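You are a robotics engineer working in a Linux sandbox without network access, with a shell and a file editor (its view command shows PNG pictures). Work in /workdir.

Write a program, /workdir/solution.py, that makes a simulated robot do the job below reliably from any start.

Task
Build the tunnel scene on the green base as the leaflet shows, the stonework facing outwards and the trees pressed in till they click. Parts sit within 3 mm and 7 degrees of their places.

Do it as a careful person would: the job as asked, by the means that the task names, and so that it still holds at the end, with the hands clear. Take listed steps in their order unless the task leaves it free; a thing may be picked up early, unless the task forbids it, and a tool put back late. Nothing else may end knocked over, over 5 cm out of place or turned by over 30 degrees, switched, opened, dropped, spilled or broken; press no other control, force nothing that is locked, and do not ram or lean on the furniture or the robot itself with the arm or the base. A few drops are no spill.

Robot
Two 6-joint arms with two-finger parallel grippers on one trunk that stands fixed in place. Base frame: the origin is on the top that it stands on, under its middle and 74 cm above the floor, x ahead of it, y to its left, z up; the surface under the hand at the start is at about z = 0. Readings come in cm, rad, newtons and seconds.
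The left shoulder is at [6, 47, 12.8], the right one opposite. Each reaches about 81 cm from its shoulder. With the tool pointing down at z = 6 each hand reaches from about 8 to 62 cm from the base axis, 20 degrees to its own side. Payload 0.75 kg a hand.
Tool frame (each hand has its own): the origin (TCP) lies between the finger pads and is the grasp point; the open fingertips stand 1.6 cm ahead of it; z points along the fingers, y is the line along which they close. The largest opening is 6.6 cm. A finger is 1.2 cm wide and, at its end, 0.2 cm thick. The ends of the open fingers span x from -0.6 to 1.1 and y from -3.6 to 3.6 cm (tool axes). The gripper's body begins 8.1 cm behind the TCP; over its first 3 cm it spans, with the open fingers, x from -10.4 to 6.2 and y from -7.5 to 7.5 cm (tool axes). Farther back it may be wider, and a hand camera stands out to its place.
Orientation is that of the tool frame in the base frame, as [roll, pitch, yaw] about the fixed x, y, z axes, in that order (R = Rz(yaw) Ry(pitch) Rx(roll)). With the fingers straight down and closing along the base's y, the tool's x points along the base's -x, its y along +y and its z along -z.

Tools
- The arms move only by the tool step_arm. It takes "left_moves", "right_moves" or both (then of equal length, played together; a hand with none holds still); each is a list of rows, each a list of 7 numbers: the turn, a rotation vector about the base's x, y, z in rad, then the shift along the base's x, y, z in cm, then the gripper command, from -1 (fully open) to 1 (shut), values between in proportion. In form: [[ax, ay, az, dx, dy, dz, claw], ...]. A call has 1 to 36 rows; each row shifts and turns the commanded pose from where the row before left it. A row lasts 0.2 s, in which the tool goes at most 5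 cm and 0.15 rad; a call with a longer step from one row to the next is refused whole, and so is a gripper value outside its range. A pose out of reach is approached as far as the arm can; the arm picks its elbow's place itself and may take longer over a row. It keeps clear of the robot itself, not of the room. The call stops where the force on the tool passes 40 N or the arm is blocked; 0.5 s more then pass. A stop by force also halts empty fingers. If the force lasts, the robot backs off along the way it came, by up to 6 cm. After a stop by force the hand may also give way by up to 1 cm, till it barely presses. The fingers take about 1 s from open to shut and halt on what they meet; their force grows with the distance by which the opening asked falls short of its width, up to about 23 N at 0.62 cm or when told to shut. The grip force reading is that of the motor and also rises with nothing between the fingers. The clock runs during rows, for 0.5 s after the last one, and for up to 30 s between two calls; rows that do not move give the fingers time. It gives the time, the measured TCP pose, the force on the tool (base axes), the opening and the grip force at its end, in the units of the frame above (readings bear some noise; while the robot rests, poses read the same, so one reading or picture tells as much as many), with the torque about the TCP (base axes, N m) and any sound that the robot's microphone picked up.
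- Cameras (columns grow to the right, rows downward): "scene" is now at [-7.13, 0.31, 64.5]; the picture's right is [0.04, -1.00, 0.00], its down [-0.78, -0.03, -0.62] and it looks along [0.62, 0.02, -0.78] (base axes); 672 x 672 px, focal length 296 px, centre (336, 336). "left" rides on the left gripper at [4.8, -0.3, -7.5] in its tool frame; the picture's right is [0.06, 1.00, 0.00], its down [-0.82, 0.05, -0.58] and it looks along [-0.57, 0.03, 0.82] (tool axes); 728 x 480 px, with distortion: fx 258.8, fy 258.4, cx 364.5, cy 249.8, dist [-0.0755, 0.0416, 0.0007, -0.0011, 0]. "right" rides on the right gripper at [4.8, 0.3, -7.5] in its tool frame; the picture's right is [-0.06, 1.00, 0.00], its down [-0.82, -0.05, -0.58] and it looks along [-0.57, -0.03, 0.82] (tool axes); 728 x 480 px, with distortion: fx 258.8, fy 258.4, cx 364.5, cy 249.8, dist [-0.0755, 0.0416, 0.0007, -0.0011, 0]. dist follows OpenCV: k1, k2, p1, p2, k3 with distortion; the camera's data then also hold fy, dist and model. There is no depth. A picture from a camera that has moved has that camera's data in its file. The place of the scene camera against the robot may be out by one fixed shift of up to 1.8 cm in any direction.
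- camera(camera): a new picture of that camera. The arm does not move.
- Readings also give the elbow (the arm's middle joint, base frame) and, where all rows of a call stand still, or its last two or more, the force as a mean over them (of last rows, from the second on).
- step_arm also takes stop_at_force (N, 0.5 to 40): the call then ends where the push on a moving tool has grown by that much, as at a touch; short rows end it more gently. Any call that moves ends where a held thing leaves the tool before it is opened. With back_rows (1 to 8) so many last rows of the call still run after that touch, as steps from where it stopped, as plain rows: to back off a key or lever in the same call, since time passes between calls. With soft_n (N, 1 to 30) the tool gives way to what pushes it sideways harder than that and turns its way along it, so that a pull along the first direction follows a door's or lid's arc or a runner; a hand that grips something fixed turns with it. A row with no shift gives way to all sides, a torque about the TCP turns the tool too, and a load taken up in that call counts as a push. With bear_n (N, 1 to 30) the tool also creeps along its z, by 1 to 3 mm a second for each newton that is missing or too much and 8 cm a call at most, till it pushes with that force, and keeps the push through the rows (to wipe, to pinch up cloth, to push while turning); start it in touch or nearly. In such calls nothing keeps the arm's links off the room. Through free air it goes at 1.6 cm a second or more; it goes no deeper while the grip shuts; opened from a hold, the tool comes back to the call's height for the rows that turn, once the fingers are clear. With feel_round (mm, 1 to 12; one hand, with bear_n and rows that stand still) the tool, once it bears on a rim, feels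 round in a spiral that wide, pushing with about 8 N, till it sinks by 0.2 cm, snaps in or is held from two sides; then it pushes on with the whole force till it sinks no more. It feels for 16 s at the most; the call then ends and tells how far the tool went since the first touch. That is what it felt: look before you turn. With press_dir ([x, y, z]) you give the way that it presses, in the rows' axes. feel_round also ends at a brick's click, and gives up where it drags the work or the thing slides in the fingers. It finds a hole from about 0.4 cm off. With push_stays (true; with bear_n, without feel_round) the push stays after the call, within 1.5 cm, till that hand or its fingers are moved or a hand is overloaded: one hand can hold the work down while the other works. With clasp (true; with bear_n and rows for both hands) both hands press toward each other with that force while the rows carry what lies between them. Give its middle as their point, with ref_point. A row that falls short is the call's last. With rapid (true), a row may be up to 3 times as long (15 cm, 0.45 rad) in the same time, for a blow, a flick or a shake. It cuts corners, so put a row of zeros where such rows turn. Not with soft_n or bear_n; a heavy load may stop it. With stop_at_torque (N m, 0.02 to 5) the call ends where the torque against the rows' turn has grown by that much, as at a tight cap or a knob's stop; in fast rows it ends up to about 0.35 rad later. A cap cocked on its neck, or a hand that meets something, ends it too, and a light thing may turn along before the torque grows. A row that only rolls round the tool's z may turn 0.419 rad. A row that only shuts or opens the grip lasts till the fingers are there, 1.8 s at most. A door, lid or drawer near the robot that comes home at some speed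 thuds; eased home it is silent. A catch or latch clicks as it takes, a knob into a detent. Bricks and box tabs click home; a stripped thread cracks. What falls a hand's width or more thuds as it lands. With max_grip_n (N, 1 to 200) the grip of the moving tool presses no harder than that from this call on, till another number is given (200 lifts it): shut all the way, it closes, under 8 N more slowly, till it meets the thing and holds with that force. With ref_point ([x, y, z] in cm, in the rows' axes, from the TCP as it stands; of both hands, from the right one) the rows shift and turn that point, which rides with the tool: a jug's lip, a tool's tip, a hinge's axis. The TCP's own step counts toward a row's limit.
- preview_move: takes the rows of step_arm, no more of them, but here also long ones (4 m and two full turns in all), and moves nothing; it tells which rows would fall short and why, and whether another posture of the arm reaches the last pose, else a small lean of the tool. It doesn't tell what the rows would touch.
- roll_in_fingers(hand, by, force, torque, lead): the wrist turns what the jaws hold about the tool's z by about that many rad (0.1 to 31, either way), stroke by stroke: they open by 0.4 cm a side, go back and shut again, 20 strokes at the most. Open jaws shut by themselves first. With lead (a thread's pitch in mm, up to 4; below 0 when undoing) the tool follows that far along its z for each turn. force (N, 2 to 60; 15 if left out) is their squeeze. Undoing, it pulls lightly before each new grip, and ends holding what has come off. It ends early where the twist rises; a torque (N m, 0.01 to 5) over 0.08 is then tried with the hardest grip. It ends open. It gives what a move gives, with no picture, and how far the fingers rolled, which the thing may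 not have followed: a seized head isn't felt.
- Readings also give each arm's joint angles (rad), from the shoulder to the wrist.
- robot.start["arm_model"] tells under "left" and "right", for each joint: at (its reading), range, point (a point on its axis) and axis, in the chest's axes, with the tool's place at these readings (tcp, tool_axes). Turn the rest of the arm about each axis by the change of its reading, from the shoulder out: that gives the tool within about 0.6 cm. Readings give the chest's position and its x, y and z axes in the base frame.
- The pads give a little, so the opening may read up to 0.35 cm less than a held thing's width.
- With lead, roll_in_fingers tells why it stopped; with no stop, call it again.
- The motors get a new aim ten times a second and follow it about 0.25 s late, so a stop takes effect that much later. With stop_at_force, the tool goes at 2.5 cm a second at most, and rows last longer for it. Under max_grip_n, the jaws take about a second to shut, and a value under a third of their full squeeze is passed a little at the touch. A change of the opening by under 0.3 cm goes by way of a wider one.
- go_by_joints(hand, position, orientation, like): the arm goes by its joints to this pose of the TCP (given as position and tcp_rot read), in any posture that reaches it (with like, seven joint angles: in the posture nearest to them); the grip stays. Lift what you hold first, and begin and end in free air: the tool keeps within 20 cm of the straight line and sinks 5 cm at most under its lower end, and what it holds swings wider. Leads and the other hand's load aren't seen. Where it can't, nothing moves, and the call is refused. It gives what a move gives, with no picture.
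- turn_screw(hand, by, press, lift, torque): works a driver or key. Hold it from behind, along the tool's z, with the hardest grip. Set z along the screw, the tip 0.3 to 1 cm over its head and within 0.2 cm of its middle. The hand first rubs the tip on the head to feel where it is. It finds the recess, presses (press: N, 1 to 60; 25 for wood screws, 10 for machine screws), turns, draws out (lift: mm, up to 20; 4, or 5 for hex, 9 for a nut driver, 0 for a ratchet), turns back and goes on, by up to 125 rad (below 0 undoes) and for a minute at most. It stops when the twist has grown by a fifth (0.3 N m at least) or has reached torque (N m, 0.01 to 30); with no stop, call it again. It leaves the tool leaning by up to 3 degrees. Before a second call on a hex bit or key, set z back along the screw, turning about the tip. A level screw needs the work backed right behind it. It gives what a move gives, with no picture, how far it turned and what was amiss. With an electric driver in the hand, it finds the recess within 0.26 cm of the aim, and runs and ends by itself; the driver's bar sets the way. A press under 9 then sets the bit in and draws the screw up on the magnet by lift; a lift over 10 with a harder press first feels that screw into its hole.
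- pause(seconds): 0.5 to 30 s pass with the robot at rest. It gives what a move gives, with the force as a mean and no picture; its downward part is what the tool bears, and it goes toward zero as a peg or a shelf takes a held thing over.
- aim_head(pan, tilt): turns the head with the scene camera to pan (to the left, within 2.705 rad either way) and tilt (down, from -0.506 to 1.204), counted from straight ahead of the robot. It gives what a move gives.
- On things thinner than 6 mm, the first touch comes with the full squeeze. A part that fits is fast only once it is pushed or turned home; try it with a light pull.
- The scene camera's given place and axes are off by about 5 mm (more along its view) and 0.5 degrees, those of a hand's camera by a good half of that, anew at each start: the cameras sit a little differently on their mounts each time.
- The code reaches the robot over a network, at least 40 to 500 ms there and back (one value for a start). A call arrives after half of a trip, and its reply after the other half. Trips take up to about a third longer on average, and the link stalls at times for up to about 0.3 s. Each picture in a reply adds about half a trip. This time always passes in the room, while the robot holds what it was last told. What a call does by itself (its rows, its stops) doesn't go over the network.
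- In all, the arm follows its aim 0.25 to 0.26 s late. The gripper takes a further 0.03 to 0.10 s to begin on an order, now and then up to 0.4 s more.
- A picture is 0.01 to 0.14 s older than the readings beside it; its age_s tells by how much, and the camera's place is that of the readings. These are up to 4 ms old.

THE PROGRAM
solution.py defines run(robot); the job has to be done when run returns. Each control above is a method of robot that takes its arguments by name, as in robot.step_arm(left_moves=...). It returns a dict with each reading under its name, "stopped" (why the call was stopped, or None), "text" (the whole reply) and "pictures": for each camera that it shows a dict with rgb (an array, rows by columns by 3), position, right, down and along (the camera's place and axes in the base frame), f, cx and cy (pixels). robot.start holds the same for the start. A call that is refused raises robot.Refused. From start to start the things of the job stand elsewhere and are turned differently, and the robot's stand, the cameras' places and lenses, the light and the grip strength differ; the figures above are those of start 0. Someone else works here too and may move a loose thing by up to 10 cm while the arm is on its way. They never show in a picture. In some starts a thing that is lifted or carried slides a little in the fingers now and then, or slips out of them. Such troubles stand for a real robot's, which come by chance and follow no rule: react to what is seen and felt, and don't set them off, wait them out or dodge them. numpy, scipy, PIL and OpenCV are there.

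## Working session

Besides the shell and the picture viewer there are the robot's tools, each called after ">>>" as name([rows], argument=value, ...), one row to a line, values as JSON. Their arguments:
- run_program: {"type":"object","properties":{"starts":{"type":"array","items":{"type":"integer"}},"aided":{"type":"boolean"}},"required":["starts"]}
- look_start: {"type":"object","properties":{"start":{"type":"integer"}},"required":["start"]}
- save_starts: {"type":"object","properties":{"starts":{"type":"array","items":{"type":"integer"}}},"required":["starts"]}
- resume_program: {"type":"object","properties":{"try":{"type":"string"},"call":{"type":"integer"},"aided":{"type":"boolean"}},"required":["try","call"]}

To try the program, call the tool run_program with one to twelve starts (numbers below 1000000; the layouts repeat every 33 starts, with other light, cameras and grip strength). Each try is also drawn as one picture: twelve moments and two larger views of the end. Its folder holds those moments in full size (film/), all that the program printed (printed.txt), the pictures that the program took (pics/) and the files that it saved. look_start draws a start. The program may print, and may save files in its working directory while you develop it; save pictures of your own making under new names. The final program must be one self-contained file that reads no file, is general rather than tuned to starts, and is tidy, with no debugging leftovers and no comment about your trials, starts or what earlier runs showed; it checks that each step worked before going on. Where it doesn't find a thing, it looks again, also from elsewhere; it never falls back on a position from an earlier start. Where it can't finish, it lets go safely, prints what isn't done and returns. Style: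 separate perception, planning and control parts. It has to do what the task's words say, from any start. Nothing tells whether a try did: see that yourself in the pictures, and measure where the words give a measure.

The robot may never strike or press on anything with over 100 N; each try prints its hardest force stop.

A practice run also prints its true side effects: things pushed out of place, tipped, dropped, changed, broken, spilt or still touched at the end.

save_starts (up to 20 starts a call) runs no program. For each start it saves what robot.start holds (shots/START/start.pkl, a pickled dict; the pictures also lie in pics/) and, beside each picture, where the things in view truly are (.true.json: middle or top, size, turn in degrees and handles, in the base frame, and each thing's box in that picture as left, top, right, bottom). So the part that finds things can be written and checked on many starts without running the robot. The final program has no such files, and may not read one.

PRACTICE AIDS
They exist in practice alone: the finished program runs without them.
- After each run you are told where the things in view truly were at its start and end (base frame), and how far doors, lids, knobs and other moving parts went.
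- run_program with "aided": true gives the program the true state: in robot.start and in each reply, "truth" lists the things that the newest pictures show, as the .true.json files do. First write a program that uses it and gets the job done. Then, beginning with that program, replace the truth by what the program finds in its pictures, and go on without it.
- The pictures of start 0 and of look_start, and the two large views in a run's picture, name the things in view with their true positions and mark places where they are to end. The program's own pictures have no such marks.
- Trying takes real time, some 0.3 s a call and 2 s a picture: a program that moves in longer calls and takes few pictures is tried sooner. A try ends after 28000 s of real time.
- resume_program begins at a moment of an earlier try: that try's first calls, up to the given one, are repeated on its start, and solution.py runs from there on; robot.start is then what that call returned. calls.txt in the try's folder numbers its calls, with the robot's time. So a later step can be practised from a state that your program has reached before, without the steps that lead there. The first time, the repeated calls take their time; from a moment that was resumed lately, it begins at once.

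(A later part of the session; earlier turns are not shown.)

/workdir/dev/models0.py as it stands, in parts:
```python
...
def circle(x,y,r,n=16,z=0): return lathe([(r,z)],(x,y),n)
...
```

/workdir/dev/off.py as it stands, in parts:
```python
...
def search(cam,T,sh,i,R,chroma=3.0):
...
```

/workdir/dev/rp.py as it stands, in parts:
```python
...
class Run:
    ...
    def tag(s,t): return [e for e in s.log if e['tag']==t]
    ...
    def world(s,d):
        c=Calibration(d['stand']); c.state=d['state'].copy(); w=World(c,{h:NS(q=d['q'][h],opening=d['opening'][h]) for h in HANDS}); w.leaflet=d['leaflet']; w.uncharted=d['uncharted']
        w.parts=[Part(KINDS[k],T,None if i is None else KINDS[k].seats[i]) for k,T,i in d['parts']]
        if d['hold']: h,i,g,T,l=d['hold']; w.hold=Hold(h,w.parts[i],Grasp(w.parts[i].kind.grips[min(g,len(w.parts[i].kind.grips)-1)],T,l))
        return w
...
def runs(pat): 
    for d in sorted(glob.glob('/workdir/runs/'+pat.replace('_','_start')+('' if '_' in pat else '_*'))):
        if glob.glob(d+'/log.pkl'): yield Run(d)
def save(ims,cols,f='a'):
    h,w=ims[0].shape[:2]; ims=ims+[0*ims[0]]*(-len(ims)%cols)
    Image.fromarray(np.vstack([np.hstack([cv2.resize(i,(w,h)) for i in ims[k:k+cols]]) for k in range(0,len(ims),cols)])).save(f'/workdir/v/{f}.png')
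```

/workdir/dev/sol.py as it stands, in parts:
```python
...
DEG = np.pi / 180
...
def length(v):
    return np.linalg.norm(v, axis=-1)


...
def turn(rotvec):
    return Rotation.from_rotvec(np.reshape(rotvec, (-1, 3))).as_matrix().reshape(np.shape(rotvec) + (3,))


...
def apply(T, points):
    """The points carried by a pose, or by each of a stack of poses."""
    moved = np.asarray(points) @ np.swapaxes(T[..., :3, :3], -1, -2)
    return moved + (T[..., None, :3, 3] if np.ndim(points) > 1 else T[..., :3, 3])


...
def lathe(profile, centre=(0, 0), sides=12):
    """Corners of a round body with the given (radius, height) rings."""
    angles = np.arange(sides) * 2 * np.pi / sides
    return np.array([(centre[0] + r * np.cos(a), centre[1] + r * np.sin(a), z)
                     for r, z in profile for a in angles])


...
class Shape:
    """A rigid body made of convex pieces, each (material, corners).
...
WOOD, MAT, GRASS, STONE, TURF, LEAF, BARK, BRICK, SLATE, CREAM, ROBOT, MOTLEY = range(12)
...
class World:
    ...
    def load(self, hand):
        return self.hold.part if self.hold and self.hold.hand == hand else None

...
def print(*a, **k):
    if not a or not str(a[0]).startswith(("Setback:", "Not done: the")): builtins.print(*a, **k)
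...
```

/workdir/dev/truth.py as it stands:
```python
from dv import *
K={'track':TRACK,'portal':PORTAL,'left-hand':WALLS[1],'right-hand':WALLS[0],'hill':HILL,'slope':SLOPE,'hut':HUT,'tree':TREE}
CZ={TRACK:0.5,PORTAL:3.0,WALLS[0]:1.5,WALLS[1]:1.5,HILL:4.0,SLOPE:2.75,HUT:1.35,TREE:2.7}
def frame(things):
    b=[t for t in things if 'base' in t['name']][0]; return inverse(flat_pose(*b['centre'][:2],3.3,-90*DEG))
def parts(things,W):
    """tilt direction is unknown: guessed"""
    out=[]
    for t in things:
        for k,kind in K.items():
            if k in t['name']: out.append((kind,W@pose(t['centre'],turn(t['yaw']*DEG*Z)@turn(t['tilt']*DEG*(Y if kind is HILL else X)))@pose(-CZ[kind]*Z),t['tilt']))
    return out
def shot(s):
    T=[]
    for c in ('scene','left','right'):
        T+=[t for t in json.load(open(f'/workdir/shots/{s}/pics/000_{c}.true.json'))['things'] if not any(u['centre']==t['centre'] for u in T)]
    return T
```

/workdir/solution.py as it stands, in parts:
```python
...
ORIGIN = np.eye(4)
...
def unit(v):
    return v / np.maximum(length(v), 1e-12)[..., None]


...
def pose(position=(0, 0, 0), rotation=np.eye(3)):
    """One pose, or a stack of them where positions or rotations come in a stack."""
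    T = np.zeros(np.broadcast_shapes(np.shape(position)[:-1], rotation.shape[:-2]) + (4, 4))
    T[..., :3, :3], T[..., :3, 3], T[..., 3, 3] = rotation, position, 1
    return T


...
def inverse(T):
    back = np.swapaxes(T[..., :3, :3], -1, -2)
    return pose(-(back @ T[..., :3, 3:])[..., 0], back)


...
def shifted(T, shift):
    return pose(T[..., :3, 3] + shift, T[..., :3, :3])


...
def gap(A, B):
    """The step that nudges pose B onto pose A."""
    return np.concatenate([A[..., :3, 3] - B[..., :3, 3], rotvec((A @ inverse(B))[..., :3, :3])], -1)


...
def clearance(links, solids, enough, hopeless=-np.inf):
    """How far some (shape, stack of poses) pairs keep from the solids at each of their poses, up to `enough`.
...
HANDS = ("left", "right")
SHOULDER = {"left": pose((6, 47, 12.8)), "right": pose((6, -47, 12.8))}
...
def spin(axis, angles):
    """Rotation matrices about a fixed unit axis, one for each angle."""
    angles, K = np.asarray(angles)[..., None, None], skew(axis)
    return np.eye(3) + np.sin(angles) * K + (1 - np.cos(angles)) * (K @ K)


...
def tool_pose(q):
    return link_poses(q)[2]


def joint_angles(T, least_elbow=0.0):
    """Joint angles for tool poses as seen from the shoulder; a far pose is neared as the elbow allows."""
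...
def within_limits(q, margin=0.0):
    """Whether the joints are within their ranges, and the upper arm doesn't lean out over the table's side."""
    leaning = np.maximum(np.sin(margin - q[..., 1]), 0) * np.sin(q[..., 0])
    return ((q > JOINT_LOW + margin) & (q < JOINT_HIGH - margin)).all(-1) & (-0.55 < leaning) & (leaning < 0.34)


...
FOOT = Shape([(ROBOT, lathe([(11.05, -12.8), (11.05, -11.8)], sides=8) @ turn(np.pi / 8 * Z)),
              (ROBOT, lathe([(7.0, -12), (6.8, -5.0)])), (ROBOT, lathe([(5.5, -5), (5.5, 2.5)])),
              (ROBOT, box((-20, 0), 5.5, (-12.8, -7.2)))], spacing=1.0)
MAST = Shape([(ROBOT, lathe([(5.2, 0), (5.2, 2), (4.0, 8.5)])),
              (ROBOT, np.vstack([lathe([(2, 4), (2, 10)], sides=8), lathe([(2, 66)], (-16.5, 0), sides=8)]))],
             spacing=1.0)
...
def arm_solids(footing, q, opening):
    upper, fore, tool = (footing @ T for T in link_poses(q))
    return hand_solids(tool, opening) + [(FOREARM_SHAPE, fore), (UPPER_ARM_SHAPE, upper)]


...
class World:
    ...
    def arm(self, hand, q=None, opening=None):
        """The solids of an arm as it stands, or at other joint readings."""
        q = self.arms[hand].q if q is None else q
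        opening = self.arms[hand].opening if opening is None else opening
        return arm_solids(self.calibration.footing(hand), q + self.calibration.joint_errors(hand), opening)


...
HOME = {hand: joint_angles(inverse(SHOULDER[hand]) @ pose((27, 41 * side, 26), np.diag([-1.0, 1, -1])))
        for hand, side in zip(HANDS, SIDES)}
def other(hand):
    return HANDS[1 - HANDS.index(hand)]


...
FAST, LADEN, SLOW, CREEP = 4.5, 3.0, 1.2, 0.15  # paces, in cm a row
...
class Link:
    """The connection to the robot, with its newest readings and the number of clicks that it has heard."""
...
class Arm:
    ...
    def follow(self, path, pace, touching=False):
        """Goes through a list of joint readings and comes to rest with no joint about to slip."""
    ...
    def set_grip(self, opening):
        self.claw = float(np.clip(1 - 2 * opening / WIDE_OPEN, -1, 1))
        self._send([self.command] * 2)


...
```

```bash
cd /workdir/dev && cat > calls.py <<'EOF'
"""calls.py run t0 t1: each call's summed shift and the readings"""
from rp import *
R=Run(sys.argv[1]); t0,t1=map(float,sys.argv[2:4]); np.set_printoptions(precision=2)
for e in R.tag('call'):
    if e['name']=='step_arm' and t0<=e['reply']['t']<=t1:
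        (k,rows),=e['args'].items(); h=k[:-6]; r=e['reply']
        print(e['call'],'%.0f'%r['t'],h[0],len(rows),np.sum(rows,0)[3:6],'->',r[h+'_position'],np.array(r[h+'_joint angles']),'F',r[h+'_contact_force'],r['stopped'] or '',{k:v for k,v in r.items() if not k.startswith(('left_','right_','chest','head')) and k not in ('t','stopped')} or '')
EOF
./py calls.py 017_139 1576 1604; ./py calls.py 017_139 1698 1712; cat x_prev.py | head -40; tail -5 /workdir/runs/017_start139/calls.txt
```

```text
852 1577 l 18 [-10.34  -4.26 -16.43] -> [16.45, 36.94, 9.62] [ 0.82 -0.58  0.    2.55 -0.04  1.26 -0.72] F [1.1, -0.5, -2.5]  {"left joints allow a turn about the tool's z of": [2.269, -3.665]}
854 1579 l 5 [-0.    0.07 -0.57] -> [16.54, 36.95, 9.14] [ 0.82 -0.58  0.    2.57 -0.05  1.23 -0.72] F [0.9, -0.7, -1.7]  {"left joints allow a turn about the tool's z of": [2.269, -3.665]}
855 1580 l 4 [ 0.01 -0.    0.01] -> [16.44, 36.95, 9.14] [ 0.82 -0.58  0.    2.57 -0.04  1.23 -0.72] F [-3.1, -0.1, -1.3]  {"left joints allow a turn about the tool's z of": [2.269, -3.665]}
856 1581 l 8 [ 0.02  0.47 -3.95] -> [16.57, 37.13, 7.84] [ 0.81 -0.55  0.    2.6  -0.05  1.18 -0.72] F [-0.2, -0.5, 3.1]  {'left hand out of reach, approached as far as the arm can': "row 2 (row 2: the arm would meet the robot's body; short by 0.4 cm and 0.0 rad)", "left joints allow a turn about the tool's z of": [0.0, -1.396]}
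857 1583 l 7 [ 0. -0.  0.] -> [16.43, 37.3, 8.37] [ 0.81 -0.55  0.    2.58 -0.05  1.22 -0.72] F [-0.4, -1.0, 3.4]  {'left hand out of reach, approached as far as the arm can': "row 3 (row 3: the arm would meet the robot's body; short by 0.5 cm and 0.0 rad)", "left joints allow a turn about the tool's z of": [0.0, -1.396]}
858 1584 l 6 [-0.18  0.06  1.34] -> [15.97, 37.77, 9.48] [ 0.81 -0.55  0.    2.54 -0.04  1.31 -0.71] F [-0.5, -1.9, -2.2]  {'left hand out of reach, approached as far as the arm can': "row 3 (row 3: the arm would meet the robot's body; short by 0.4 cm and 0.0 rad)", "left joints allow a turn about the tool's z of": [0.0, -1.92]}
859 1586 l 6 [-0.31  0.28  1.29] -> [15.65, 38.07, 10.78] [ 0.81 -0.56  0.    2.51 -0.04  1.39 -0.71] F [-0.4, -1.7, -1.7]  {"left joints allow a turn about the tool's z of": [2.269, -3.665]}
860 1587 l 6 [-0.28  0.25  1.3 ] -> [15.42, 38.32, 12.06] [ 0.8  -0.56  0.    2.47 -0.04  1.47 -0.71] F [0.4, -1.7, -2.6]  {"left joints allow a turn about the tool's z of": [2.269, -3.665]}
861 1589 l 6 [-0.22  0.23  1.26] -> [15.2, 38.54, 13.33] [ 0.79 -0.57  0.    2.43 -0.03  1.54 -0.71] F [-1.1, -1.3, -2.2]  {"left joints allow a turn about the tool's z of": [2.269, -3.665]}
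862 1591 l 6 [-0.22  0.22  1.26] -> [15.02, 38.72, 14.64] [ 0.79 -0.57  0.    2.39 -0.03  1.61 -0.71] F [-1.2, 0.6, -1.7]  {"left joints allow a turn about the tool's z of": [2.269, -3.665]}
863 1593 l 6 [-0.18  0.18  1.25] -> [14.87, 38.88, 15.88] [ 0.79 -0.57  0.    2.35 -0.03  1.67 -0.71] F [1.9, -1.5, -0.7]  {"left joints allow a turn about the tool's z of": [2.269, -3.665]}
864 1594 l 6 [-0.16  0.16  1.18] -> [14.77, 39.02, 17.1] [ 0.79 -0.56  0.    2.32 -0.03  1.73 -0.71] F [1.2, -1.7, 0.5]  {"left joints allow a turn about the tool's z of": [2.269, -3.665]}
865 1596 l 2 [0. 0. 0.] -> [14.77, 39.03, 17.1] [ 0.79 -0.56  0.    2.32 -0.03  1.73 -0.71] F [0.6, -0.9, -1.0]  {"left joints allow a turn about the tool's z of": [2.269, -3.665]}
866 1598 l 4 [-0.33  0.39  2.79] -> [14.3, 39.47, 19.79] [ 0.78 -0.56  0.    2.24 -0.03  1.86 -0.71] F [-2.6, 2.1, -3.6]  {"left joints allow a turn about the tool's z of": [2.269, -3.665]}
867 1598 l 2 [0. 0. 0.] -> [14.3, 39.47, 19.81] [ 0.78 -0.56  0.    2.24 -0.03  1.86 -0.71] F [-2.7, 2.4, -3.3]  {"left joints allow a turn about the tool's z of": [2.269, -3.665]}
868 1600 l 2 [0. 0. 0.] -> [14.31, 39.47, 19.83] [ 0.78 -0.56  0.    2.24 -0.03  1.86 -0.71] F [-2.9, 2.5, -3.5]  {"left joints allow a turn about the tool's z of": [2.269, -3.665]}
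869 1602 l 9 [ 0.6  -0.93  6.88] -> [15.1, 38.35, 26.76] [ 0.79 -0.48  0.    1.97 -0.02  2.11 -0.69] F [0.7, -0.1, -0.2]  {"left joints allow a turn about the tool's z of": [2.269, -3.665]}
870 1603 l 16 [11.5   3.02  2.03] -> [15.27, 38.48, 28.7] [ 0.76 -0.46  0.    1.89 -0.02  2.19 -0.65] F [-3.4, 2.9, -4.5]  {'left hand out of reach, approached as far as the arm can': 'row 1 (row 1: joint 5 at its end (1 is at the shoulder); short by 0.6 cm and 0.017 rad)', "left joints allow a turn about the tool's z of": [2.269, -3.665]}
923 1700 l 6 [ 0.14  0.08 -0.62] -> [16.44, 36.94, 9.08] [ 0.82 -0.56  0.    2.56 -0.04  1.24 -0.64] F [1.3, -1.0, -2.1]  {"left joints allow a turn about the tool's z of": [2.269, -3.665]}
924 1701 l 4 [ 0.02 -0.   -0.06] -> [16.53, 36.88, 9.15] [ 0.82 -0.57  0.    2.56 -0.04  1.23 -0.64] F [-0.3, -3.9, -1.4]  {"left joints allow a turn about the tool's z of": [2.269, -3.665]}
925 1703 l 8 [-0.    0.5  -3.88] -> [16.44, 37.19, 7.46] [ 0.81 -0.54  0.    2.61 -0.04  1.16 -0.65] F [-1.4, -2.4, 3.1]  {'left hand out of reach, approached as far as the arm can': "row 3 (row 3: the arm would meet the robot's body; short by 1.2 cm and 0.0 rad)", "left joints allow a turn about the tool's z of": [0.0, -1.222]}
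926 1704 l 7 [0. 0. 0.] -> [16.14, 37.6, 8.16] [ 0.81 -0.56  0.    2.59 -0.04  1.22 -0.65] F [-0.2, -1.8, -2.1]  {'left hand out of reach, approached as far as the arm can': "row 2 (row 2: the arm would meet the robot's body; short by 0.3 cm and 0.0 rad)", "left joints allow a turn about the tool's z of": [0.0, -1.222]}
927 1704 l 6 [-0.41  0.28  1.06] -> [16.14, 37.6, 8.17] [ 0.81 -0.56  0.    2.59 -0.04  1.22 -0.65] F [0.3, -1.9, -3.4]  {'left hand out of reach, approached as far as the arm can': "row 1 (row 1: the arm would meet the robot's body; short by 1.8 cm and 0.052 rad)", "left joints allow a turn about the tool's z of": [0.0, -1.222]}
928 1705 l 6 [-0.    0.    0.01] -> [16.1, 37.62, 8.23] [ 0.81 -0.56  0.    2.59 -0.04  1.22 -0.65] F [1.2, -3.7, -4.2]  {'left hand out of reach, approached as far as the arm can': "row 1 (row 1: the arm would meet the robot's body; short by 0.6 cm and 0.017 rad)", "left joints allow a turn about the tool's z of": [0.0, -1.222]}
929 1706 l 6 [-0.02  0.01  0.05] -> [16.1, 37.62, 8.24] [ 0.81 -0.56  0.    2.59 -0.04  1.22 -0.65] F [1.7, -3.4, -3.3]  {'left hand out of reach, approached as far as the arm can': "row 1 (row 1: the arm would meet the robot's body; short by 0.8 cm and 0.017 rad)", "left joints allow a turn about the tool's z of": [0.0, -1.222]}
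930 1707 l 6 [-0.    0.    0.01] -> [16.1, 37.62, 8.25] [ 0.81 -0.56  0.    2.59 -0.04  1.22 -0.65] F [0.6, -3.5, -3.2]  {'left hand out of reach, approached as far as the arm can': "row 1 (row 1: the arm would meet the robot's body; short by 0.8 cm and 0.017 rad)", "left joints allow a turn about the tool's z of": [0.0, -1.222]}
931 1708 l 6 [-0.    0.    0.01] -> [16.1, 37.62, 8.25] [ 0.81 -0.56  0.    2.59 -0.04  1.22 -0.65] F [0.5, -2.5, -3.2]  {'left hand out of reach, approached as far as the arm can': "row 1 (row 1: the arm would meet the robot's body; short by 0.8 cm and 0.017 rad)", "left joints allow a turn about the tool's z of": [0.0, -1.222]}
932 1708 l 6 [0. 0. 0.] -> [16.09, 37.63, 8.26] [ 0.81 -0.56  0.    2.59 -0.04  1.23 -0.65] F [1.2, -3.6, -3.4]  {'left hand out of reach, approached as far as the arm can': "row 1 (row 1: the arm would meet the robot's body; short by 0.8 cm and 0.017 rad)", "left joints allow a turn about the tool's z of": [0.0, -1.222]}
933 1709 l 6 [-0.01  0.01  0.01] -> [16.09, 37.63, 8.26] [ 0.81 -0.56  0.    2.59 -0.04  1.23 -0.65] F [1.1, -3.0, -2.5]  {'left hand out of reach, approached as far as the arm can': "row 1 (row 1: the arm would meet the robot's body; short by 0.8 cm and 0.017 rad)", "left joints allow a turn about the tool's z of": [0.0, -1.222]}
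934 1711 l 2 [0. 0. 0.] -> [16.13, 37.59, 8.45] [ 0.81 -0.56  0.    2.58 -0.04  1.23 -0.65] F [-1.1, -1.7, -2.1]  {"left joints allow a turn about the tool's z of": [2.269, -3.665]}
935 1711 l 4 [-0.14  0.03  1.69] -> [16.24, 37.49, 8.57] [ 0.81 -0.56  0.    2.58 -0.04  1.23 -0.65] F [1.1, -1.4, 2.3] stopped in row 1 (left hand): the held thing left the tool; the commanded pose is now the measured one {"left joints allow a turn about the tool's z of": [2.269, -3.665], 'stopped in row 1 (left hand)': 'the held thing left the tool; the commanded pose is now the measured one'}
def main(robot):
    link=Link(robot); rng=np.random.default_rng(1); out=[]
    for h,a in link.arms.items(): a.follow([HOME[h]],FAST)
    h='left'; arm=link.arms[h]; shown=0
    M=[(Shape([(ROBOT, lathe([(4.9, 0), (4.9, 6.5), (3.2, 13)])), (ROBOT, np.vstack([lathe([(1.7, 10)], sides=8),lathe([(1.7, 66)],(-16,0), sides=8)]))],spacing=1.0),ORIGIN)]
    while len(out)<260:
        p=np.array([rng.uniform(-6,16),rng.uniform(-8,16),rng.uniform(2,22)])
        T=pose(p,spin(Z,rng.uniform(0,6.28))@spin(Y,np.pi-rng.uniform(0,1))@spin(Z,rng.uniform(0,6.28))); q=joint_angles(inverse(SHOULDER[h])@T)
        if not within_limits(q,.1): continue
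        c=clearance(arm_solids(SHOULDER[h],q[None],6.6)[:4],M,9)[0]
        if not 0<c<7: continue
        path=np.linspace(arm.q,q,9)
        if clearance(arm_solids(SHOULDER[h],np.linspace(arm.q,q,30),6.6)[:4],M,9).min()<c-.2: continue
        A=tool_pose(path); A[0]=arm.command; steps=gap(A[1:],A[:-1]).tolist()
        r=robot.robot.preview_move(left_moves=[[*s[3:],*s[:3],-1] for s in steps]); out.append((q,c,r['text']))
        if shown<1: print(list(r)); shown+=1
    pickle.dump(out,open('prev.pkl','wb'))
986 1818.9 s step_arm
987 1820.3 s step_arm
988 1820.4 s camera
989 1820.5 s camera
990 1820.6 s camera
```

```bash
cd /workdir/dev && cat mk.sh; cat > t40.py <<'EOF'
from rp import *
from collections import Counter
import re
C=Counter()
for pat in ('015','016','017'):
  for R in runs(pat):
    for e in R.tag('call'):
        for k,v in e['reply'].items():
            if 'out of reach' in k: C[R.name,re.sub(r'[\d.]+','',v)[:60]]+=1
            elif not k.startswith(('left_','right_','chest','head')) and k not in ('t','stopped','truth','pic'): C['',re.sub(r'\d+','',k)+(' '+str(v) if k=='heard' else '')]+=1
for k,v in C.items(): print(k,v)
EOF
./py t40.py; cat > x_foot.py <<'EOF'
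def main(robot):
    link=Link(robot); rng=np.random.default_rng(int(abs(robot.start['left_position'][0])*1000)); out=[]
    for h,a in link.arms.items(): a.follow([HOME[h]],FAST)
    h='left'; arm=link.arms[h]; shown=0
    for opening in (6.6,4.05,3.0):
      arm.set_grip(opening); n=0
      while n<150:
        a=rng.uniform(-2.4,0.1); p=SHOULDER[h][:3,3]*(1,1,0)+rng.uniform(7,14)*np.array([np.cos(a),np.sin(a),0])+rng.uniform(0,5)*Z
        T=pose(p,spin(Z,rng.uniform(0,6.28))@spin(Y,np.pi-rng.uniform(0,1.1))@spin(Z,rng.uniform(0,6.28)))
        d=unit(np.array([np.cos(a),np.sin(a),rng.uniform(0,1.2)])); S=shifted(T,11*d)
        q=joint_angles(inverse(SHOULDER[h])@np.array([S,T]))
        if not within_limits(q,.03).all(): continue
        M=[(FOOT,SHOULDER[h]),(MAST,ORIGIN)]
        if clearance(arm_solids(SHOULDER[h],np.linspace(arm.q,q[0],30),6.6)[:4],M,9).min()<5: continue
        if clearance(arm_solids(SHOULDER[h],q[1:],6.6)[2:4],M,9).min()<1 and rng.random()<.75: continue
        A=np.concatenate([tool_pose(np.linspace(arm.q,q[0],9)),T[None]]); A[0]=arm.command; steps=gap(A[1:],A[:-1]).tolist()
        r=robot.robot.preview_move(left_moves=[[*s[3:],*s[:3],arm.claw] for s in steps]); out.append((opening,S,T,r['text'])); n+=1
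        if shown<2: print(list(r),r['text']); shown+=1
    pickle.dump(out,open('prev.pkl','wb'))
def verdict(robot): pass
EOF
./mk.sh run x_foot.py || ./mk.sh run dev/x_foot.py; tail -3 ../solution.py
```

```text
#!/bin/sh
# builds dev/sol.py (src + hooks); "mk.sh run [extra.py]" also installs it as solution.py
cd /workdir && cat src/*.py dev/hooks.py > dev/sol.py
[ "$1" = run ] && cat dev/sol.py $2 > solution.py
exit 0
('', "left joints allow a turn about the tool's z of") 5693
('', "right joints allow a turn about the tool's z of") 4479
('', 'taken') 3951
('', 'stopped in row  (right hand)') 2
('', 'heard snap') 33
('016_25', 'row  (row : joint  at its end ( is at the shoulder); short b') 1
('016_25', "row  (row : the arm would meet the robot's body; short by  c") 230
('', 'stopped in row  (left hand)') 3
('017_133', 'row  (row : the arm would meet the other arm; short by  cm a') 1
('017_133', "row  (row : the arm would meet the robot's body; short by  c") 8
('017_139', "row  (row : the arm would meet the robot's body; short by  c") 16
('017_139', 'row  (row : joint  at its end ( is at the shoulder); short b') 1
('', 'heard pop') 1
    finally:
        pickle.dump(D.log, open("log.pkl", "wb"))
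        print(len([e for e in D.log if e["tag"] == "setback"]), "setbacks t %.0f cpu %.0f mem %d pics %d" % (D.link.readings["t"], time.process_time(), resource.getrusage(0).ru_maxrss / 1024, D.n))cat: x_foot.py: No such file or directory
```

```bash
cd /workdir/dev && ./mk.sh run dev/x_foot.py; tail -2 ../solution.py; cat > t41.py <<'EOF'
from rp import *
np.set_printoptions(precision=2)
for n in ('017_133','017_139','016_25'):
    R=Run(n); w=None; last=-99
    for e in R.log:
        if 'world' in e: w=R.world(e['world'])
        if e['tag']=='call':
            for k,v in e['reply'].items():
                if 'out of reach' in k and e['reply']['t']>last+25:
                    last=e['reply']['t']; h=k.split()[0]; r=e['reply']
                    q={g:joint_angles(inverse(SHOULDER[g])@pose(r[g+'_position'],Rotation.from_euler('xyz',r[g+'_tcp_rot']).as_matrix())) for g in HANDS}
                    A=arm_solids(SHOULDER[h],q[h][None],r[h+'_opening']); B=arm_solids(SHOULDER[other(h)],q[other(h)],r[other(h)+'_opening'])
                    print(n,int(last),h,v[14:60],r[h+'_position'],'foot',np.array([clearance([a],[(FOOT,SHOULDER[h])],9)[0] for a in A[:4]]),'mast',np.array([clearance([a],[(MAST,ORIGIN)],9)[0] for a in A[:4]]),'arm %.1f'%clearance(A,B,9)[0])
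EOF
./py t41.py | head -16
```

```text
    pickle.dump(out,open('prev.pkl','wb'))
def verdict(robot): pass
017_133 705 left : the arm would meet the other arm; short by 1 [16.3, -4.83, 15.96] foot [9. 9. 9. 9.] mast [9.   9.   7.37 7.19] arm 0.2
017_133 1761 right the arm would meet the robot's body; short by  [17.0, -37.15, 7.3] foot [5.22 3.69 3.49 9.  ] mast [9. 9. 9. 9.] arm 9.0
017_139 1581 left the arm would meet the robot's body; short by  [16.57, 37.13, 7.84] foot [5.21 3.06 3.34 9.  ] mast [9. 9. 9. 9.] arm 9.0
017_139 1633 left the arm would meet the robot's body; short by  [17.4, 37.96, 8.19] foot [3.26 5.69 3.54 9.  ] mast [9. 9. 9. 9.] arm 9.0
017_139 1688 left the arm would meet the robot's body; short by  [15.58, 38.83, 10.19] foot [2.56 4.78 2.81 9.  ] mast [9. 9. 9. 9.] arm 9.0
016_25 856 right joint 5 at its end (1 is at the shoulder); sho [10.03, -4.13, 18.27] foot [9. 9. 9. 9.] mast [5.35 9.   6.1  9.  ] arm 9.0
016_25 2502 left : the arm would meet the robot's body; short b [22.43, 48.29, 5.84] foot [3.25 6.09 2.21 6.99] mast [9. 9. 9. 9.] arm 9.0
016_25 2528 left the arm would meet the robot's body; short by  [21.86, 48.26, 5.89] foot [3.01 5.69 1.88 7.08] mast [9. 9. 9. 9.] arm 9.0
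016_25 2553 left the arm would meet the robot's body; short by  [21.51, 49.01, 6.27] foot [2.62 5.4  1.62 7.08] mast [9. 9. 9. 9.] arm 9.0
016_25 2581 left : the arm would meet the robot's body; short b [22.36, 48.24, 5.82] foot [3.21 5.94 2.22 7.16] mast [9. 9. 9. 9.] arm 9.0
016_25 2607 left the arm would meet the robot's body; short by  [21.6, 48.79, 6.26] foot [2.76 5.61 1.64 6.98] mast [9. 9. 9. 9.] arm 9.0
016_25 2636 left : the arm would meet the robot's body; short b [22.18, 48.17, 5.82] foot [3.09 5.81 2.12 7.13] mast [9. 9. 9. 9.] arm 9.0
016_25 2662 left the arm would meet the robot's body; short by  [21.96, 48.73, 5.69] foot [2.82 5.74 1.91 6.96] mast [9. 9. 9. 9.] arm 9.0
016_25 2692 left : the arm would meet the robot's body; short b [22.17, 48.24, 5.89] foot [3.17 5.79 2.08 7.17] mast [9. 9. 9. 9.] arm 9.0
016_25 2717 left the arm would meet the robot's body; short by  [21.06, 49.33, 6.77] foot [2.4  5.08 1.3  6.95] mast [9. 9. 9. 9.] arm 9.0
016_25 2747 left : the arm would meet the robot's body; short b [22.08, 48.25, 5.9] foot [3.13 5.76 1.97 7.16] mast [9. 9. 9. 9.] arm 9.0
```

>>> run_program(starts=[7], aided=true)

```text
start 7: the program ran to its end; ended at 79 s after 455 calls; force stops 0; side effects: none; picture: runs/018_start7/film.png
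truly, at the start (base frame, cm): scenic base middle [34.1, 4.5, 2.2], turned -90.0 degrees; double track middle [18.2, 4.5, 2.3], turned -90.0 degrees; painted portal middle [43.0, 29.0, 5.3], turned -90.0 degrees; painted left-hand wall middle [33.0, 33.0, 3.8], turned -90.0 degrees; painted right-hand wall middle [33.0, 25.0, 3.8], turned -90.0 degrees; grassy slope middle [40.2, -22.5, 4.6], turned -128.0 degrees; double track middle [18.2, -19.5, 2.3], turned -90.0 degrees; painted portal middle [38.0, 29.0, 5.3], turned -90.0 degrees; painted left-hand wall middle [28.0, 33.0, 3.8], turned -90.0 degrees; painted right-hand wall middle [28.0, 25.0, 3.8], turned -90.0 degrees; grassy slope middle [29.8, -27.1, 4.6], turned 149.0 degrees; hollow hill middle [9.5, -19.0, 4.8], turned -166.0 degrees; lineside hut middle [17.5, -30.5, 1.4], turned 58.0 degrees; model tree middle [16.9, 38.3, 3.5], turned 37.0 degrees; model tree middle [11.0, 1.0, 3.5], turned -22.0 degrees; model tree middle [9.0, 23.1, 3.5], turned 55.0 degrees
truly, at the end (base frame, cm): scenic base middle [34.1, 4.5, 2.2], turned -90.0 degrees; double track middle [18.2, 4.5, 2.3], turned -90.0 degrees; painted portal middle [43.0, 29.0, 5.3], turned -90.0 degrees; painted left-hand wall middle [33.0, 33.0, 3.8], turned -90.0 degrees; painted right-hand wall middle [33.0, 25.0, 3.8], turned -90.0 degrees; grassy slope middle [40.2, -22.5, 4.6], turned -128.0 degrees; double track middle [18.2, -19.5, 2.3], turned -90.0 degrees; painted portal middle [38.0, 29.0, 5.3], turned -90.0 degrees; painted left-hand wall middle [28.0, 33.0, 3.8], turned -90.0 degrees; painted right-hand wall middle [28.0, 25.0, 3.8], turned -90.0 degrees; grassy slope middle [29.8, -27.1, 4.6], turned 149.0 degrees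; hollow hill middle [9.5, -19.0, 4.8], turned -166.0 degrees; lineside hut middle [17.5, -30.5, 1.4], turned 58.0 degrees; model tree middle [16.9, 38.3, 3.5], turned 37.0 degrees; model tree middle [11.0, 1.0, 3.5], turned -22.0 degrees; model tree middle [9.0, 23.1, 3.5], turned 55.0 degrees
['stopped', 'text', 'left hand would fall short', 'truth', 'pictures'] left hand would fall short: row 9 (row 9: the arm would meet the robot's body; short by 47.0 cm and 0.0 rad; another posture of the arm reaches the last pose)
['stopped', 'text', 'left hand would fall short', 'truth', 'pictures'] left hand would fall short: row 9 (row 9: the arm would meet the robot's body; short by 48.5 cm and 0.0 rad; another posture of the arm reaches the last pose)
0 setbacks t 55 cpu 11 mem 93 pics 0
```

```bash
cd /workdir/dev && cat > t42.py <<'EOF'
from rp import *
import re
from collections import Counter
out=pickle.load(open('/workdir/runs/018_start7/prev.pkl','rb'))
print(Counter(re.sub(r'[\d.]+','',o[3])[:150] for o in out).most_common(8))
print(np.round(np.percentile([float(m[1]) for o in out if (m:=re.search(r'short by ([\d.]+)',o[3]))],[0,5,10,25,50,75,90,100]),1))
EOF
./py t42.py
```

```text
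[("left hand would fall short: row  (row : the arm would meet the robot's body; short by  cm and  rad; another posture of the arm reaches the last pose)", 215), ('every row is in reach', 157), ('left hand would fall short: row  (row : joint  at its end ( is at the shoulder); short by  cm and  rad; another posture of the arm reaches the last po', 40), ('left hand would fall short: row  (row : joint  at its end ( is at the shoulder); short by  cm and  rad; no clear posture reaches the last pose from he', 35), ('left hand would fall short: row  (row : joint ,  at its end ( is at the shoulder); short by  cm and  rad; no clear posture reaches the last pose from ', 2), ("left hand would fall short: row  (row : the arm would meet the robot's body; short by  cm and  rad; no clear posture reaches the last pose from here; ", 1)]
[ 2.2  5.4 11.7 38.9 46.4 49.4 51.  54.5]
```

```bash
cd /workdir/dev && cat > t42.py <<'EOF'
from rp import *
out=[o for o in pickle.load(open('/workdir/runs/018_start7/prev.pkl','rb')) if 'joint' not in o[3]]
T=np.array([o[2] for o in out]); op=np.array([o[0] for o in out]); bad=np.array(['body' in o[3] for o in out]); S=SHOULDER['left']; q=joint_angles(inverse(S)@T)
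def sep(c):
    ths=np.arange(-1,6,.05); e=[((c<t)!=bad).sum() for t in ths]; return 'th %.2f err %d  maxbad %.2f mingood %.2f'%(ths[np.argmin(e)],min(e),c[bad].max(),c[~bad].min())
plate=lathe([(11.05, -12.8), (11.05, -11.8)], sides=8) @ turn(np.pi / 8 * Z)
H=Shape([(ROBOT,np.vstack([plate,lathe([(6.8,-5.0)])])),(ROBOT, lathe([(5.5, -5), (5.5, 2.5)]))],spacing=1)
for name,F in (('now',FOOT),('hull',H)):
  for o in (op[:,None],6.6):
    A=arm_solids(S,q,o); c=np.array([clearance([a],[(F,S)],9) for a in A[:4]])
    print(name,'all',sep(c.min(0)),'| fingers',sep(c[:2].min(0)),'| palm',sep(c[2]))
r=length((T[:,:3,3]-S[:3,3])[:,:2]); az=np.arctan2(*(T[:,:3,3]-S[:3,3])[:,1::-1].T)/DEG
A=arm_solids(S,q,op[:,None]); c=np.array([clearance([a],[(FOOT,S)],9) for a in A[:4]]); m=c.min(0)
for i in [*np.flatnonzero(bad)[np.argsort(-m[bad])[:12]],*np.flatnonzero(~bad)[np.argsort(m[~bad])[:12]]]: print(bad[i],op[i],'r %.1f az %.0f z %.1f'%(r[i],az[i],T[i,2,3]),c[:,i],q[i])
EOF
./py t42.py
```

```text
now all th 1.40 err 148  maxbad 2.24 mingood -2.81 | fingers th 2.05 err 150  maxbad 2.46 mingood -2.81 | palm th 4.35 err 142  maxbad 5.96 mingood -2.78
now all th 1.50 err 147  maxbad 2.27 mingood -2.81 | fingers th 1.50 err 150  maxbad 2.44 mingood -2.81 | palm th 4.35 err 142  maxbad 5.96 mingood -2.78
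hull all th 0.50 err 148  maxbad 2.16 mingood -3.74 | fingers th 0.40 err 150  maxbad 2.88 mingood -3.74 | palm th 4.35 err 142  maxbad 6.46 mingood -2.78
hull all th 1.85 err 155  maxbad 2.27 mingood -3.87 | fingers th 1.75 err 156  maxbad 2.86 mingood -3.87 | palm th 4.35 err 142  maxbad 6.46 mingood -2.78
True 6.6 r 13.3 az -68 z 4.3 [2.889 2.242 4.342 9.   ] [-1.535 -0.101  2.517  0.239  1.295 -1.122]
True 3.0 r 12.2 az -91 z 5.0 [2.327 2.128 2.602 9.   ] [-1.566 -0.177  2.524 -0.014  1.309 -2.932]
True 3.0 r 13.5 az -120 z 1.8 [2.14  2.053 2.865 9.   ] [-1.49   0.077  2.556 -0.42   1.228 -1.958]
True 6.6 r 13.6 az -109 z 2.7 [2.049 2.822 3.546 9.   ] [-1.531  0.029  2.491 -0.257  1.271 -1.853]
True 6.6 r 13.7 az -85 z 3.9 [1.959 4.03  2.008 8.787] [-0.89  -0.097  2.586 -0.418  1.249 -1.238]
True 4.05 r 13.9 az -69 z 3.0 [2.076 1.937 2.711 8.248] [-0.606 -0.041  2.579 -0.427  1.22   1.342]
True 6.6 r 11.9 az -116 z 4.3 [1.897 2.317 3.656 8.845] [-1.876 -0.208  2.57  -0.09   1.247 -0.593]
True 3.0 r 11.0 az -102 z 5.0 [2.153 1.767 2.632 8.946] [-2.236 -0.059  2.536  0.251  1.395  0.705]
True 3.0 r 13.8 az -92 z 3.7 [2.463 2.482 1.763 6.239] [-1.054 -0.369  2.717 -0.421  1.066  0.865]
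True 3.0 r 13.9 az -62 z 2.4 [2.334 1.735 4.507 9.   ] [-1.644  0.333  2.385  0.376  1.466  1.335]
True 6.6 r 12.4 az -58 z 3.7 [1.73  2.179 5.087 9.   ] [-1.387  0.279  2.368  0.231  1.532 -2.28 ]
True 6.6 r 12.1 az -74 z 4.4 [2.192 1.625 1.653 6.337] [-1.285 -0.526  2.722 -0.008  1.061  0.585]
False 6.6 r 7.3 az -16 z 2.7 [-0.497 -2.807  1.45   8.616] [-0.517  0.097  2.573  0.085  1.356  1.508]
False 6.6 r 10.1 az -4 z 2.3 [-1.805  3.051 -2.775  3.874] [-0.069 -0.687  2.88  -0.004  0.94  -1.608]
False 3.0 r 10.0 az -40 z 0.7 [-0.371 -1.955 -2.468  2.359] [ 0.019 -0.493  2.925 -0.427  0.919  1.733]
False 4.05 r 8.6 az -3 z 0.8 [-0.497 -0.484 -2.205  3.082] [ 0.636 -0.431  2.887 -0.332  0.985  0.728]
False 6.6 r 12.5 az 1 z 3.2 [ 2.502 -0.101 -2.202  1.64 ] [-1.039 -0.624  2.968  0.674  1.067 -0.991]
False 6.6 r 8.3 az 5 z 4.2 [-2.168  0.688  0.798  7.419] [-0.415 -0.138  2.637  0.209  1.339 -2.626]
False 3.0 r 12.8 az 3 z 3.1 [ 1.346  2.447 -2.147  5.271] [-0.107 -0.538  2.78   0.129  0.935 -2.916]
False 4.05 r 10.5 az -31 z 0.0 [-0.727  1.278 -1.98   3.172] [-0.559 -0.452  2.868  0.014  0.807 -1.909]
False 6.6 r 11.4 az -9 z 1.5 [ 2.116 -0.688 -1.968  2.274] [-0.8   -0.666  2.959  0.46   0.88  -0.276]
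False 6.6 r 7.6 az -29 z 3.7 [-0.492 -1.93   1.882  8.375] [-0.27  -0.023  2.591 -0.093  1.364  1.139]
False 4.05 r 11.9 az 3 z 1.9 [ 0.532  1.416 -1.848  5.566] [ 0.082 -0.387  2.747 -0.027  0.953 -2.783]
False 6.6 r 11.0 az -37 z 3.1 [-1.     3.067 -1.723  5.156] [-0.496 -0.628  2.825 -0.098  0.979 -1.486]
```

```bash
cd /workdir/dev && sed -i 's/9)),T\[None\]\])/9)),inverse(SHOULDER[h])@T[None]])/' x_foot.py && grep -c "inverse(SHOULDER\[h\])@T\[None" x_foot.py && ./mk.sh run dev/x_foot.py
```

```text
1
```

>>> run_program(starts=[7], aided=true)

```text
start 7: the program ran to its end; ended at 79 s after 455 calls; force stops 0; side effects: none; picture: runs/019_start7/film.png
truly, at the start (base frame, cm): scenic base middle [34.1, 4.5, 2.2], turned -90.0 degrees; double track middle [18.2, 4.5, 2.3], turned -90.0 degrees; painted portal middle [43.0, 29.0, 5.3], turned -90.0 degrees; painted left-hand wall middle [33.0, 33.0, 3.8], turned -90.0 degrees; painted right-hand wall middle [33.0, 25.0, 3.8], turned -90.0 degrees; grassy slope middle [40.2, -22.5, 4.6], turned -128.0 degrees; double track middle [18.2, -19.5, 2.3], turned -90.0 degrees; painted portal middle [38.0, 29.0, 5.3], turned -90.0 degrees; painted left-hand wall middle [28.0, 33.0, 3.8], turned -90.0 degrees; painted right-hand wall middle [28.0, 25.0, 3.8], turned -90.0 degrees; grassy slope middle [29.8, -27.1, 4.6], turned 149.0 degrees; hollow hill middle [9.5, -19.0, 4.8], turned -166.0 degrees; lineside hut middle [17.5, -30.5, 1.4], turned 58.0 degrees; model tree middle [16.9, 38.3, 3.5], turned 37.0 degrees; model tree middle [11.0, 1.0, 3.5], turned -22.0 degrees; model tree middle [9.0, 23.1, 3.5], turned 55.0 degrees
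truly, at the end (base frame, cm): scenic base middle [34.1, 4.5, 2.2], turned -90.0 degrees; double track middle [18.2, 4.5, 2.3], turned -90.0 degrees; painted portal middle [43.0, 29.0, 5.3], turned -90.0 degrees; painted left-hand wall middle [33.0, 33.0, 3.8], turned -90.0 degrees; painted right-hand wall middle [33.0, 25.0, 3.8], turned -90.0 degrees; grassy slope middle [40.2, -22.5, 4.6], turned -128.0 degrees; double track middle [18.2, -19.5, 2.3], turned -90.0 degrees; painted portal middle [38.0, 29.0, 5.3], turned -90.0 degrees; painted left-hand wall middle [28.0, 33.0, 3.8], turned -90.0 degrees; painted right-hand wall middle [28.0, 25.0, 3.8], turned -90.0 degrees; grassy slope middle [29.8, -27.1, 4.6], turned 149.0 degrees; hollow hill middle [9.5, -19.0, 4.8], turned -166.0 degrees; lineside hut middle [17.5, -30.5, 1.4], turned 58.0 degrees; model tree middle [16.9, 38.3, 3.5], turned 37.0 degrees; model tree middle [11.0, 1.0, 3.5], turned -22.0 degrees; model tree middle [9.0, 23.1, 3.5], turned 55.0 degrees
['stopped', 'text', 'every row is in reach', 'truth', 'pictures'] every row is in reach
['stopped', 'text', 'every row is in reach', 'truth', 'pictures'] every row is in reach
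0 setbacks t 55 cpu 11 mem 93 pics 0
```

```bash
cd /workdir/dev && sed -i 's/018_start7/019_start7/' t42.py && cat >> t42.py <<'EOF'
import re
sh=np.array([float(re.search(r'short by ([\d.]+)',o[3])[1]) for o in out if 'body' in o[3]]); print(bad.sum(),len(bad),np.percentile(sh,[0,10,50,90,100]),np.round(np.sort(sh)[::12],1))
EOF
./py t42.py
```

```text
now all th 2.25 err 38  maxbad 2.74 mingood -0.49 | fingers th 2.25 err 36  maxbad 2.74 mingood -0.49 | palm th 5.60 err 46  maxbad 6.99 mingood 0.49
now all th 2.25 err 36  maxbad 2.74 mingood -0.49 | fingers th 2.25 err 36  maxbad 2.74 mingood -0.49 | palm th 5.60 err 46  maxbad 6.99 mingood 0.49
hull all th 1.75 err 34  maxbad 2.31 mingood -1.13 | fingers th 1.80 err 34  maxbad 2.67 mingood -1.13 | palm th 5.85 err 45  maxbad 7.50 mingood 0.49
hull all th 2.10 err 33  maxbad 2.07 mingood -1.24 | fingers th 2.10 err 33  maxbad 2.67 mingood -1.24 | palm th 5.85 err 45  maxbad 7.50 mingood 0.49
True 4.05 r 13.3 az -11 z 4.4 [2.738 2.738 4.68  9.   ] [-0.67   0.168  2.409  0.308  1.48   1.351]
True 6.6 r 13.6 az -4 z 3.8 [2.487 2.73  4.498 9.   ] [-0.437  0.146  2.401  0.25   1.434 -1.63 ]
True 6.6 r 13.3 az -68 z 4.3 [2.889 2.242 4.342 9.   ] [-1.535 -0.101  2.517  0.239  1.295 -1.122]
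True 6.6 r 13.7 az 2 z 3.3 [2.2   2.772 4.645 9.   ] [-0.059 -0.016  2.461  0.068  1.285 -0.92 ]
True 4.05 r 13.0 az -51 z 4.6 [2.189 2.812 2.347 8.906] [-1.057 -0.169  2.526  0.111  1.269 -2.253]
True 4.05 r 13.8 az -34 z 3.9 [2.556 2.182 6.354 9.   ] [-0.882  0.28   2.309  0.193  1.555  0.365]
True 4.05 r 12.2 az -25 z 4.7 [2.119 2.336 6.965 9.   ] [-0.652  0.292  2.322  0.13   1.613  0.411]
True 6.6 r 12.9 az -12 z 2.4 [2.107 2.67  6.488 9.   ] [-0.242  0.378  2.284  0.022  1.555  1.667]
True 6.6 r 12.3 az -129 z 4.5 [2.241 2.104 3.663 9.   ] [-2.239 -0.118  2.506 -0.013  1.312 -0.584]
True 3.0 r 12.1 az -51 z 4.9 [2.088 2.258 2.293 7.5  ] [-0.756 -0.476  2.678 -0.093  1.131  0.818]
True 3.0 r 11.6 az -19 z 4.7 [2.463 2.072 3.301 9.   ] [-1.045  0.158  2.511  0.392  1.476  0.146]
True 6.6 r 13.4 az -6 z 3.8 [2.07  3.292 6.382 9.   ] [-0.323  0.268  2.316  0.143  1.545  2.072]
False 3.0 r 10.8 az -69 z 1.3 [-0.057 -0.495  3.807  9.   ] [-1.557  0.213  2.478  0.196  1.331 -0.242]
False 6.6 r 13.2 az -89 z 1.3 [-0.488  2.914  4.526  9.   ] [-1.096  0.275  2.415 -0.3    1.369 -0.263]
False 3.0 r 13.0 az -69 z 0.7 [-0.313  2.023  4.172  9.   ] [-1.48   0.16   2.463  0.183  1.246 -1.972]
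False 4.05 r 10.7 az -66 z 0.7 [-0.265 -0.039  4.312  9.   ] [-0.846  0.347  2.417 -0.167  1.392 -2.555]
False 6.6 r 11.5 az -72 z 0.1 [ 0.548 -0.239  4.612  9.   ] [-1.306  0.259  2.432  0.033  1.304  0.116]
False 3.0 r 11.4 az -107 z 0.3 [ 0.704 -0.181  2.155  9.   ] [-1.292  0.305  2.486 -0.327  1.306 -2.74 ]
False 6.6 r 13.9 az -82 z 0.6 [0.064 3.117 5.073 9.   ] [-1.306  0.122  2.452 -0.087  1.211 -0.375]
False 4.05 r 11.7 az -73 z 0.2 [0.542 0.249 3.858 9.   ] [-0.782  0.394  2.411 -0.282  1.383  0.899]
False 4.05 r 11.7 az -120 z 0.4 [1.244 0.269 2.342 9.   ] [-1.44   0.294  2.512 -0.383  1.292 -2.215]
False 4.05 r 11.9 az -89 z 1.5 [0.732 0.281 5.745 9.   ] [-1.502  0.346  2.345 -0.035  1.47   2.413]
False 6.6 r 12.3 az -41 z 1.2 [0.719 0.369 3.751 9.   ] [-0.639 -0.001  2.539 -0.057  1.168  0.287]
False 3.0 r 12.2 az -74 z 2.7 [0.827 0.484 4.182 9.   ] [-1.243  0.055  2.467 -0.036  1.317 -2.605]
412 450 [0.3 1.2 3.6 6.7 9.4] [0.3 0.7 0.9 1.2 1.3 1.5 1.7 1.9 2.2 2.3 2.6 2.7 2.9 3.  3.2 3.3 3.4 3.6 3.8 4.1 4.2 4.4 4.6 4.8 5.  5.3 5.5 5.7 5.9 6.2 6.5 6.8 7.2 7.8 8.6]
```

```bash
cd /workdir/dev && cat > t43.py <<'EOF'
from rp import *
import re
from scipy.optimize import least_squares
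out=[o for o in pickle.load(open('/workdir/runs/019_start7/prev.pkl','rb')) if 'body' in o[3] and 'row 9 (row 9' in o[3]]
sh=np.array([float(re.search(r'short by ([\d.]+)',o[3])[1]) for o in out]); op=np.array([o[0] for o in out]); S=SHOULDER['left']
T=np.array([shifted(o[2],s*unit(o[1][:3,3]-o[2][:3,3])) for o,s in zip(out,sh)]); L=inverse(S)@T; q=joint_angles(L)
A=arm_solids(S,q,op[:,None]); c=np.array([clearance([a],[(FOOT,S)],9) for a in A[:4]]); m=c.min(0)
az=np.arctan2(L[:,1,3],L[:,0,3])/DEG
if __name__=='__main__':
  print(len(out))
  for a in range(-140,10,15):
    k=(az>a)&(az<a+15); print(a,k.sum(),'finger',np.percentile(m[k&(c.argmin(0)<2)],[0,25,50,75,100]),'palm',np.sort(m[k&(c.argmin(0)>=2)])[::3])
  im=np.full((500,1300,3),255,np.uint8)
  for j,back in enumerate((0,4,8)):
    P=apply(L,-back*Z)
    for p,o,a in zip(P,op,az): cv2.circle(im,(int(j*430+(length(p[:2])-8)*30),int(480-(p[2]+12.8)*25)),2,(255,0,0) if a>-25 else (0,160,0) if a>-65 else (0,0,255) if a>-115 else (0,0,0),-1)
  save([im],1)
EOF
./py t43.py
```

```text
412
-140 13 finger [0.751 1.919 2.373 2.666 3.68 ] palm [2.25]
-125 29 finger [0.244 1.536 2.224 3.035 3.954] palm [1.453 2.046 2.591 2.962]
-110 36 finger [-0.46   1.43   1.858  2.68   4.282] palm [0.727 2.659 3.44 ]
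-95 29 finger [-0.375  1.041  2.019  2.581  3.871] palm [1.353 2.127]
-80 56 finger [0.638 1.786 2.286 3.199 3.965] palm [1.217 1.81  2.425 2.651 2.924]
-65 50 finger [0.415 1.948 2.386 3.202 3.943] palm [-0.86   2.525  2.87   3.316  3.873]
-50 44 finger [-0.093  1.616  2.062  3.244  4.862] palm [2.153 2.904 3.286 4.097]
-35 56 finger [-0.157  1.343  2.155  3.185  4.935] palm [1.497 2.838]
-20 55 finger [-0.076  1.447  2.22   2.854  4.093] palm [0.962 1.61  1.957 2.521 3.137]
-5 44 finger [0.758 1.647 2.52  3.142 3.892] palm [-0.265  1.826  2.63   2.929  3.586]
```

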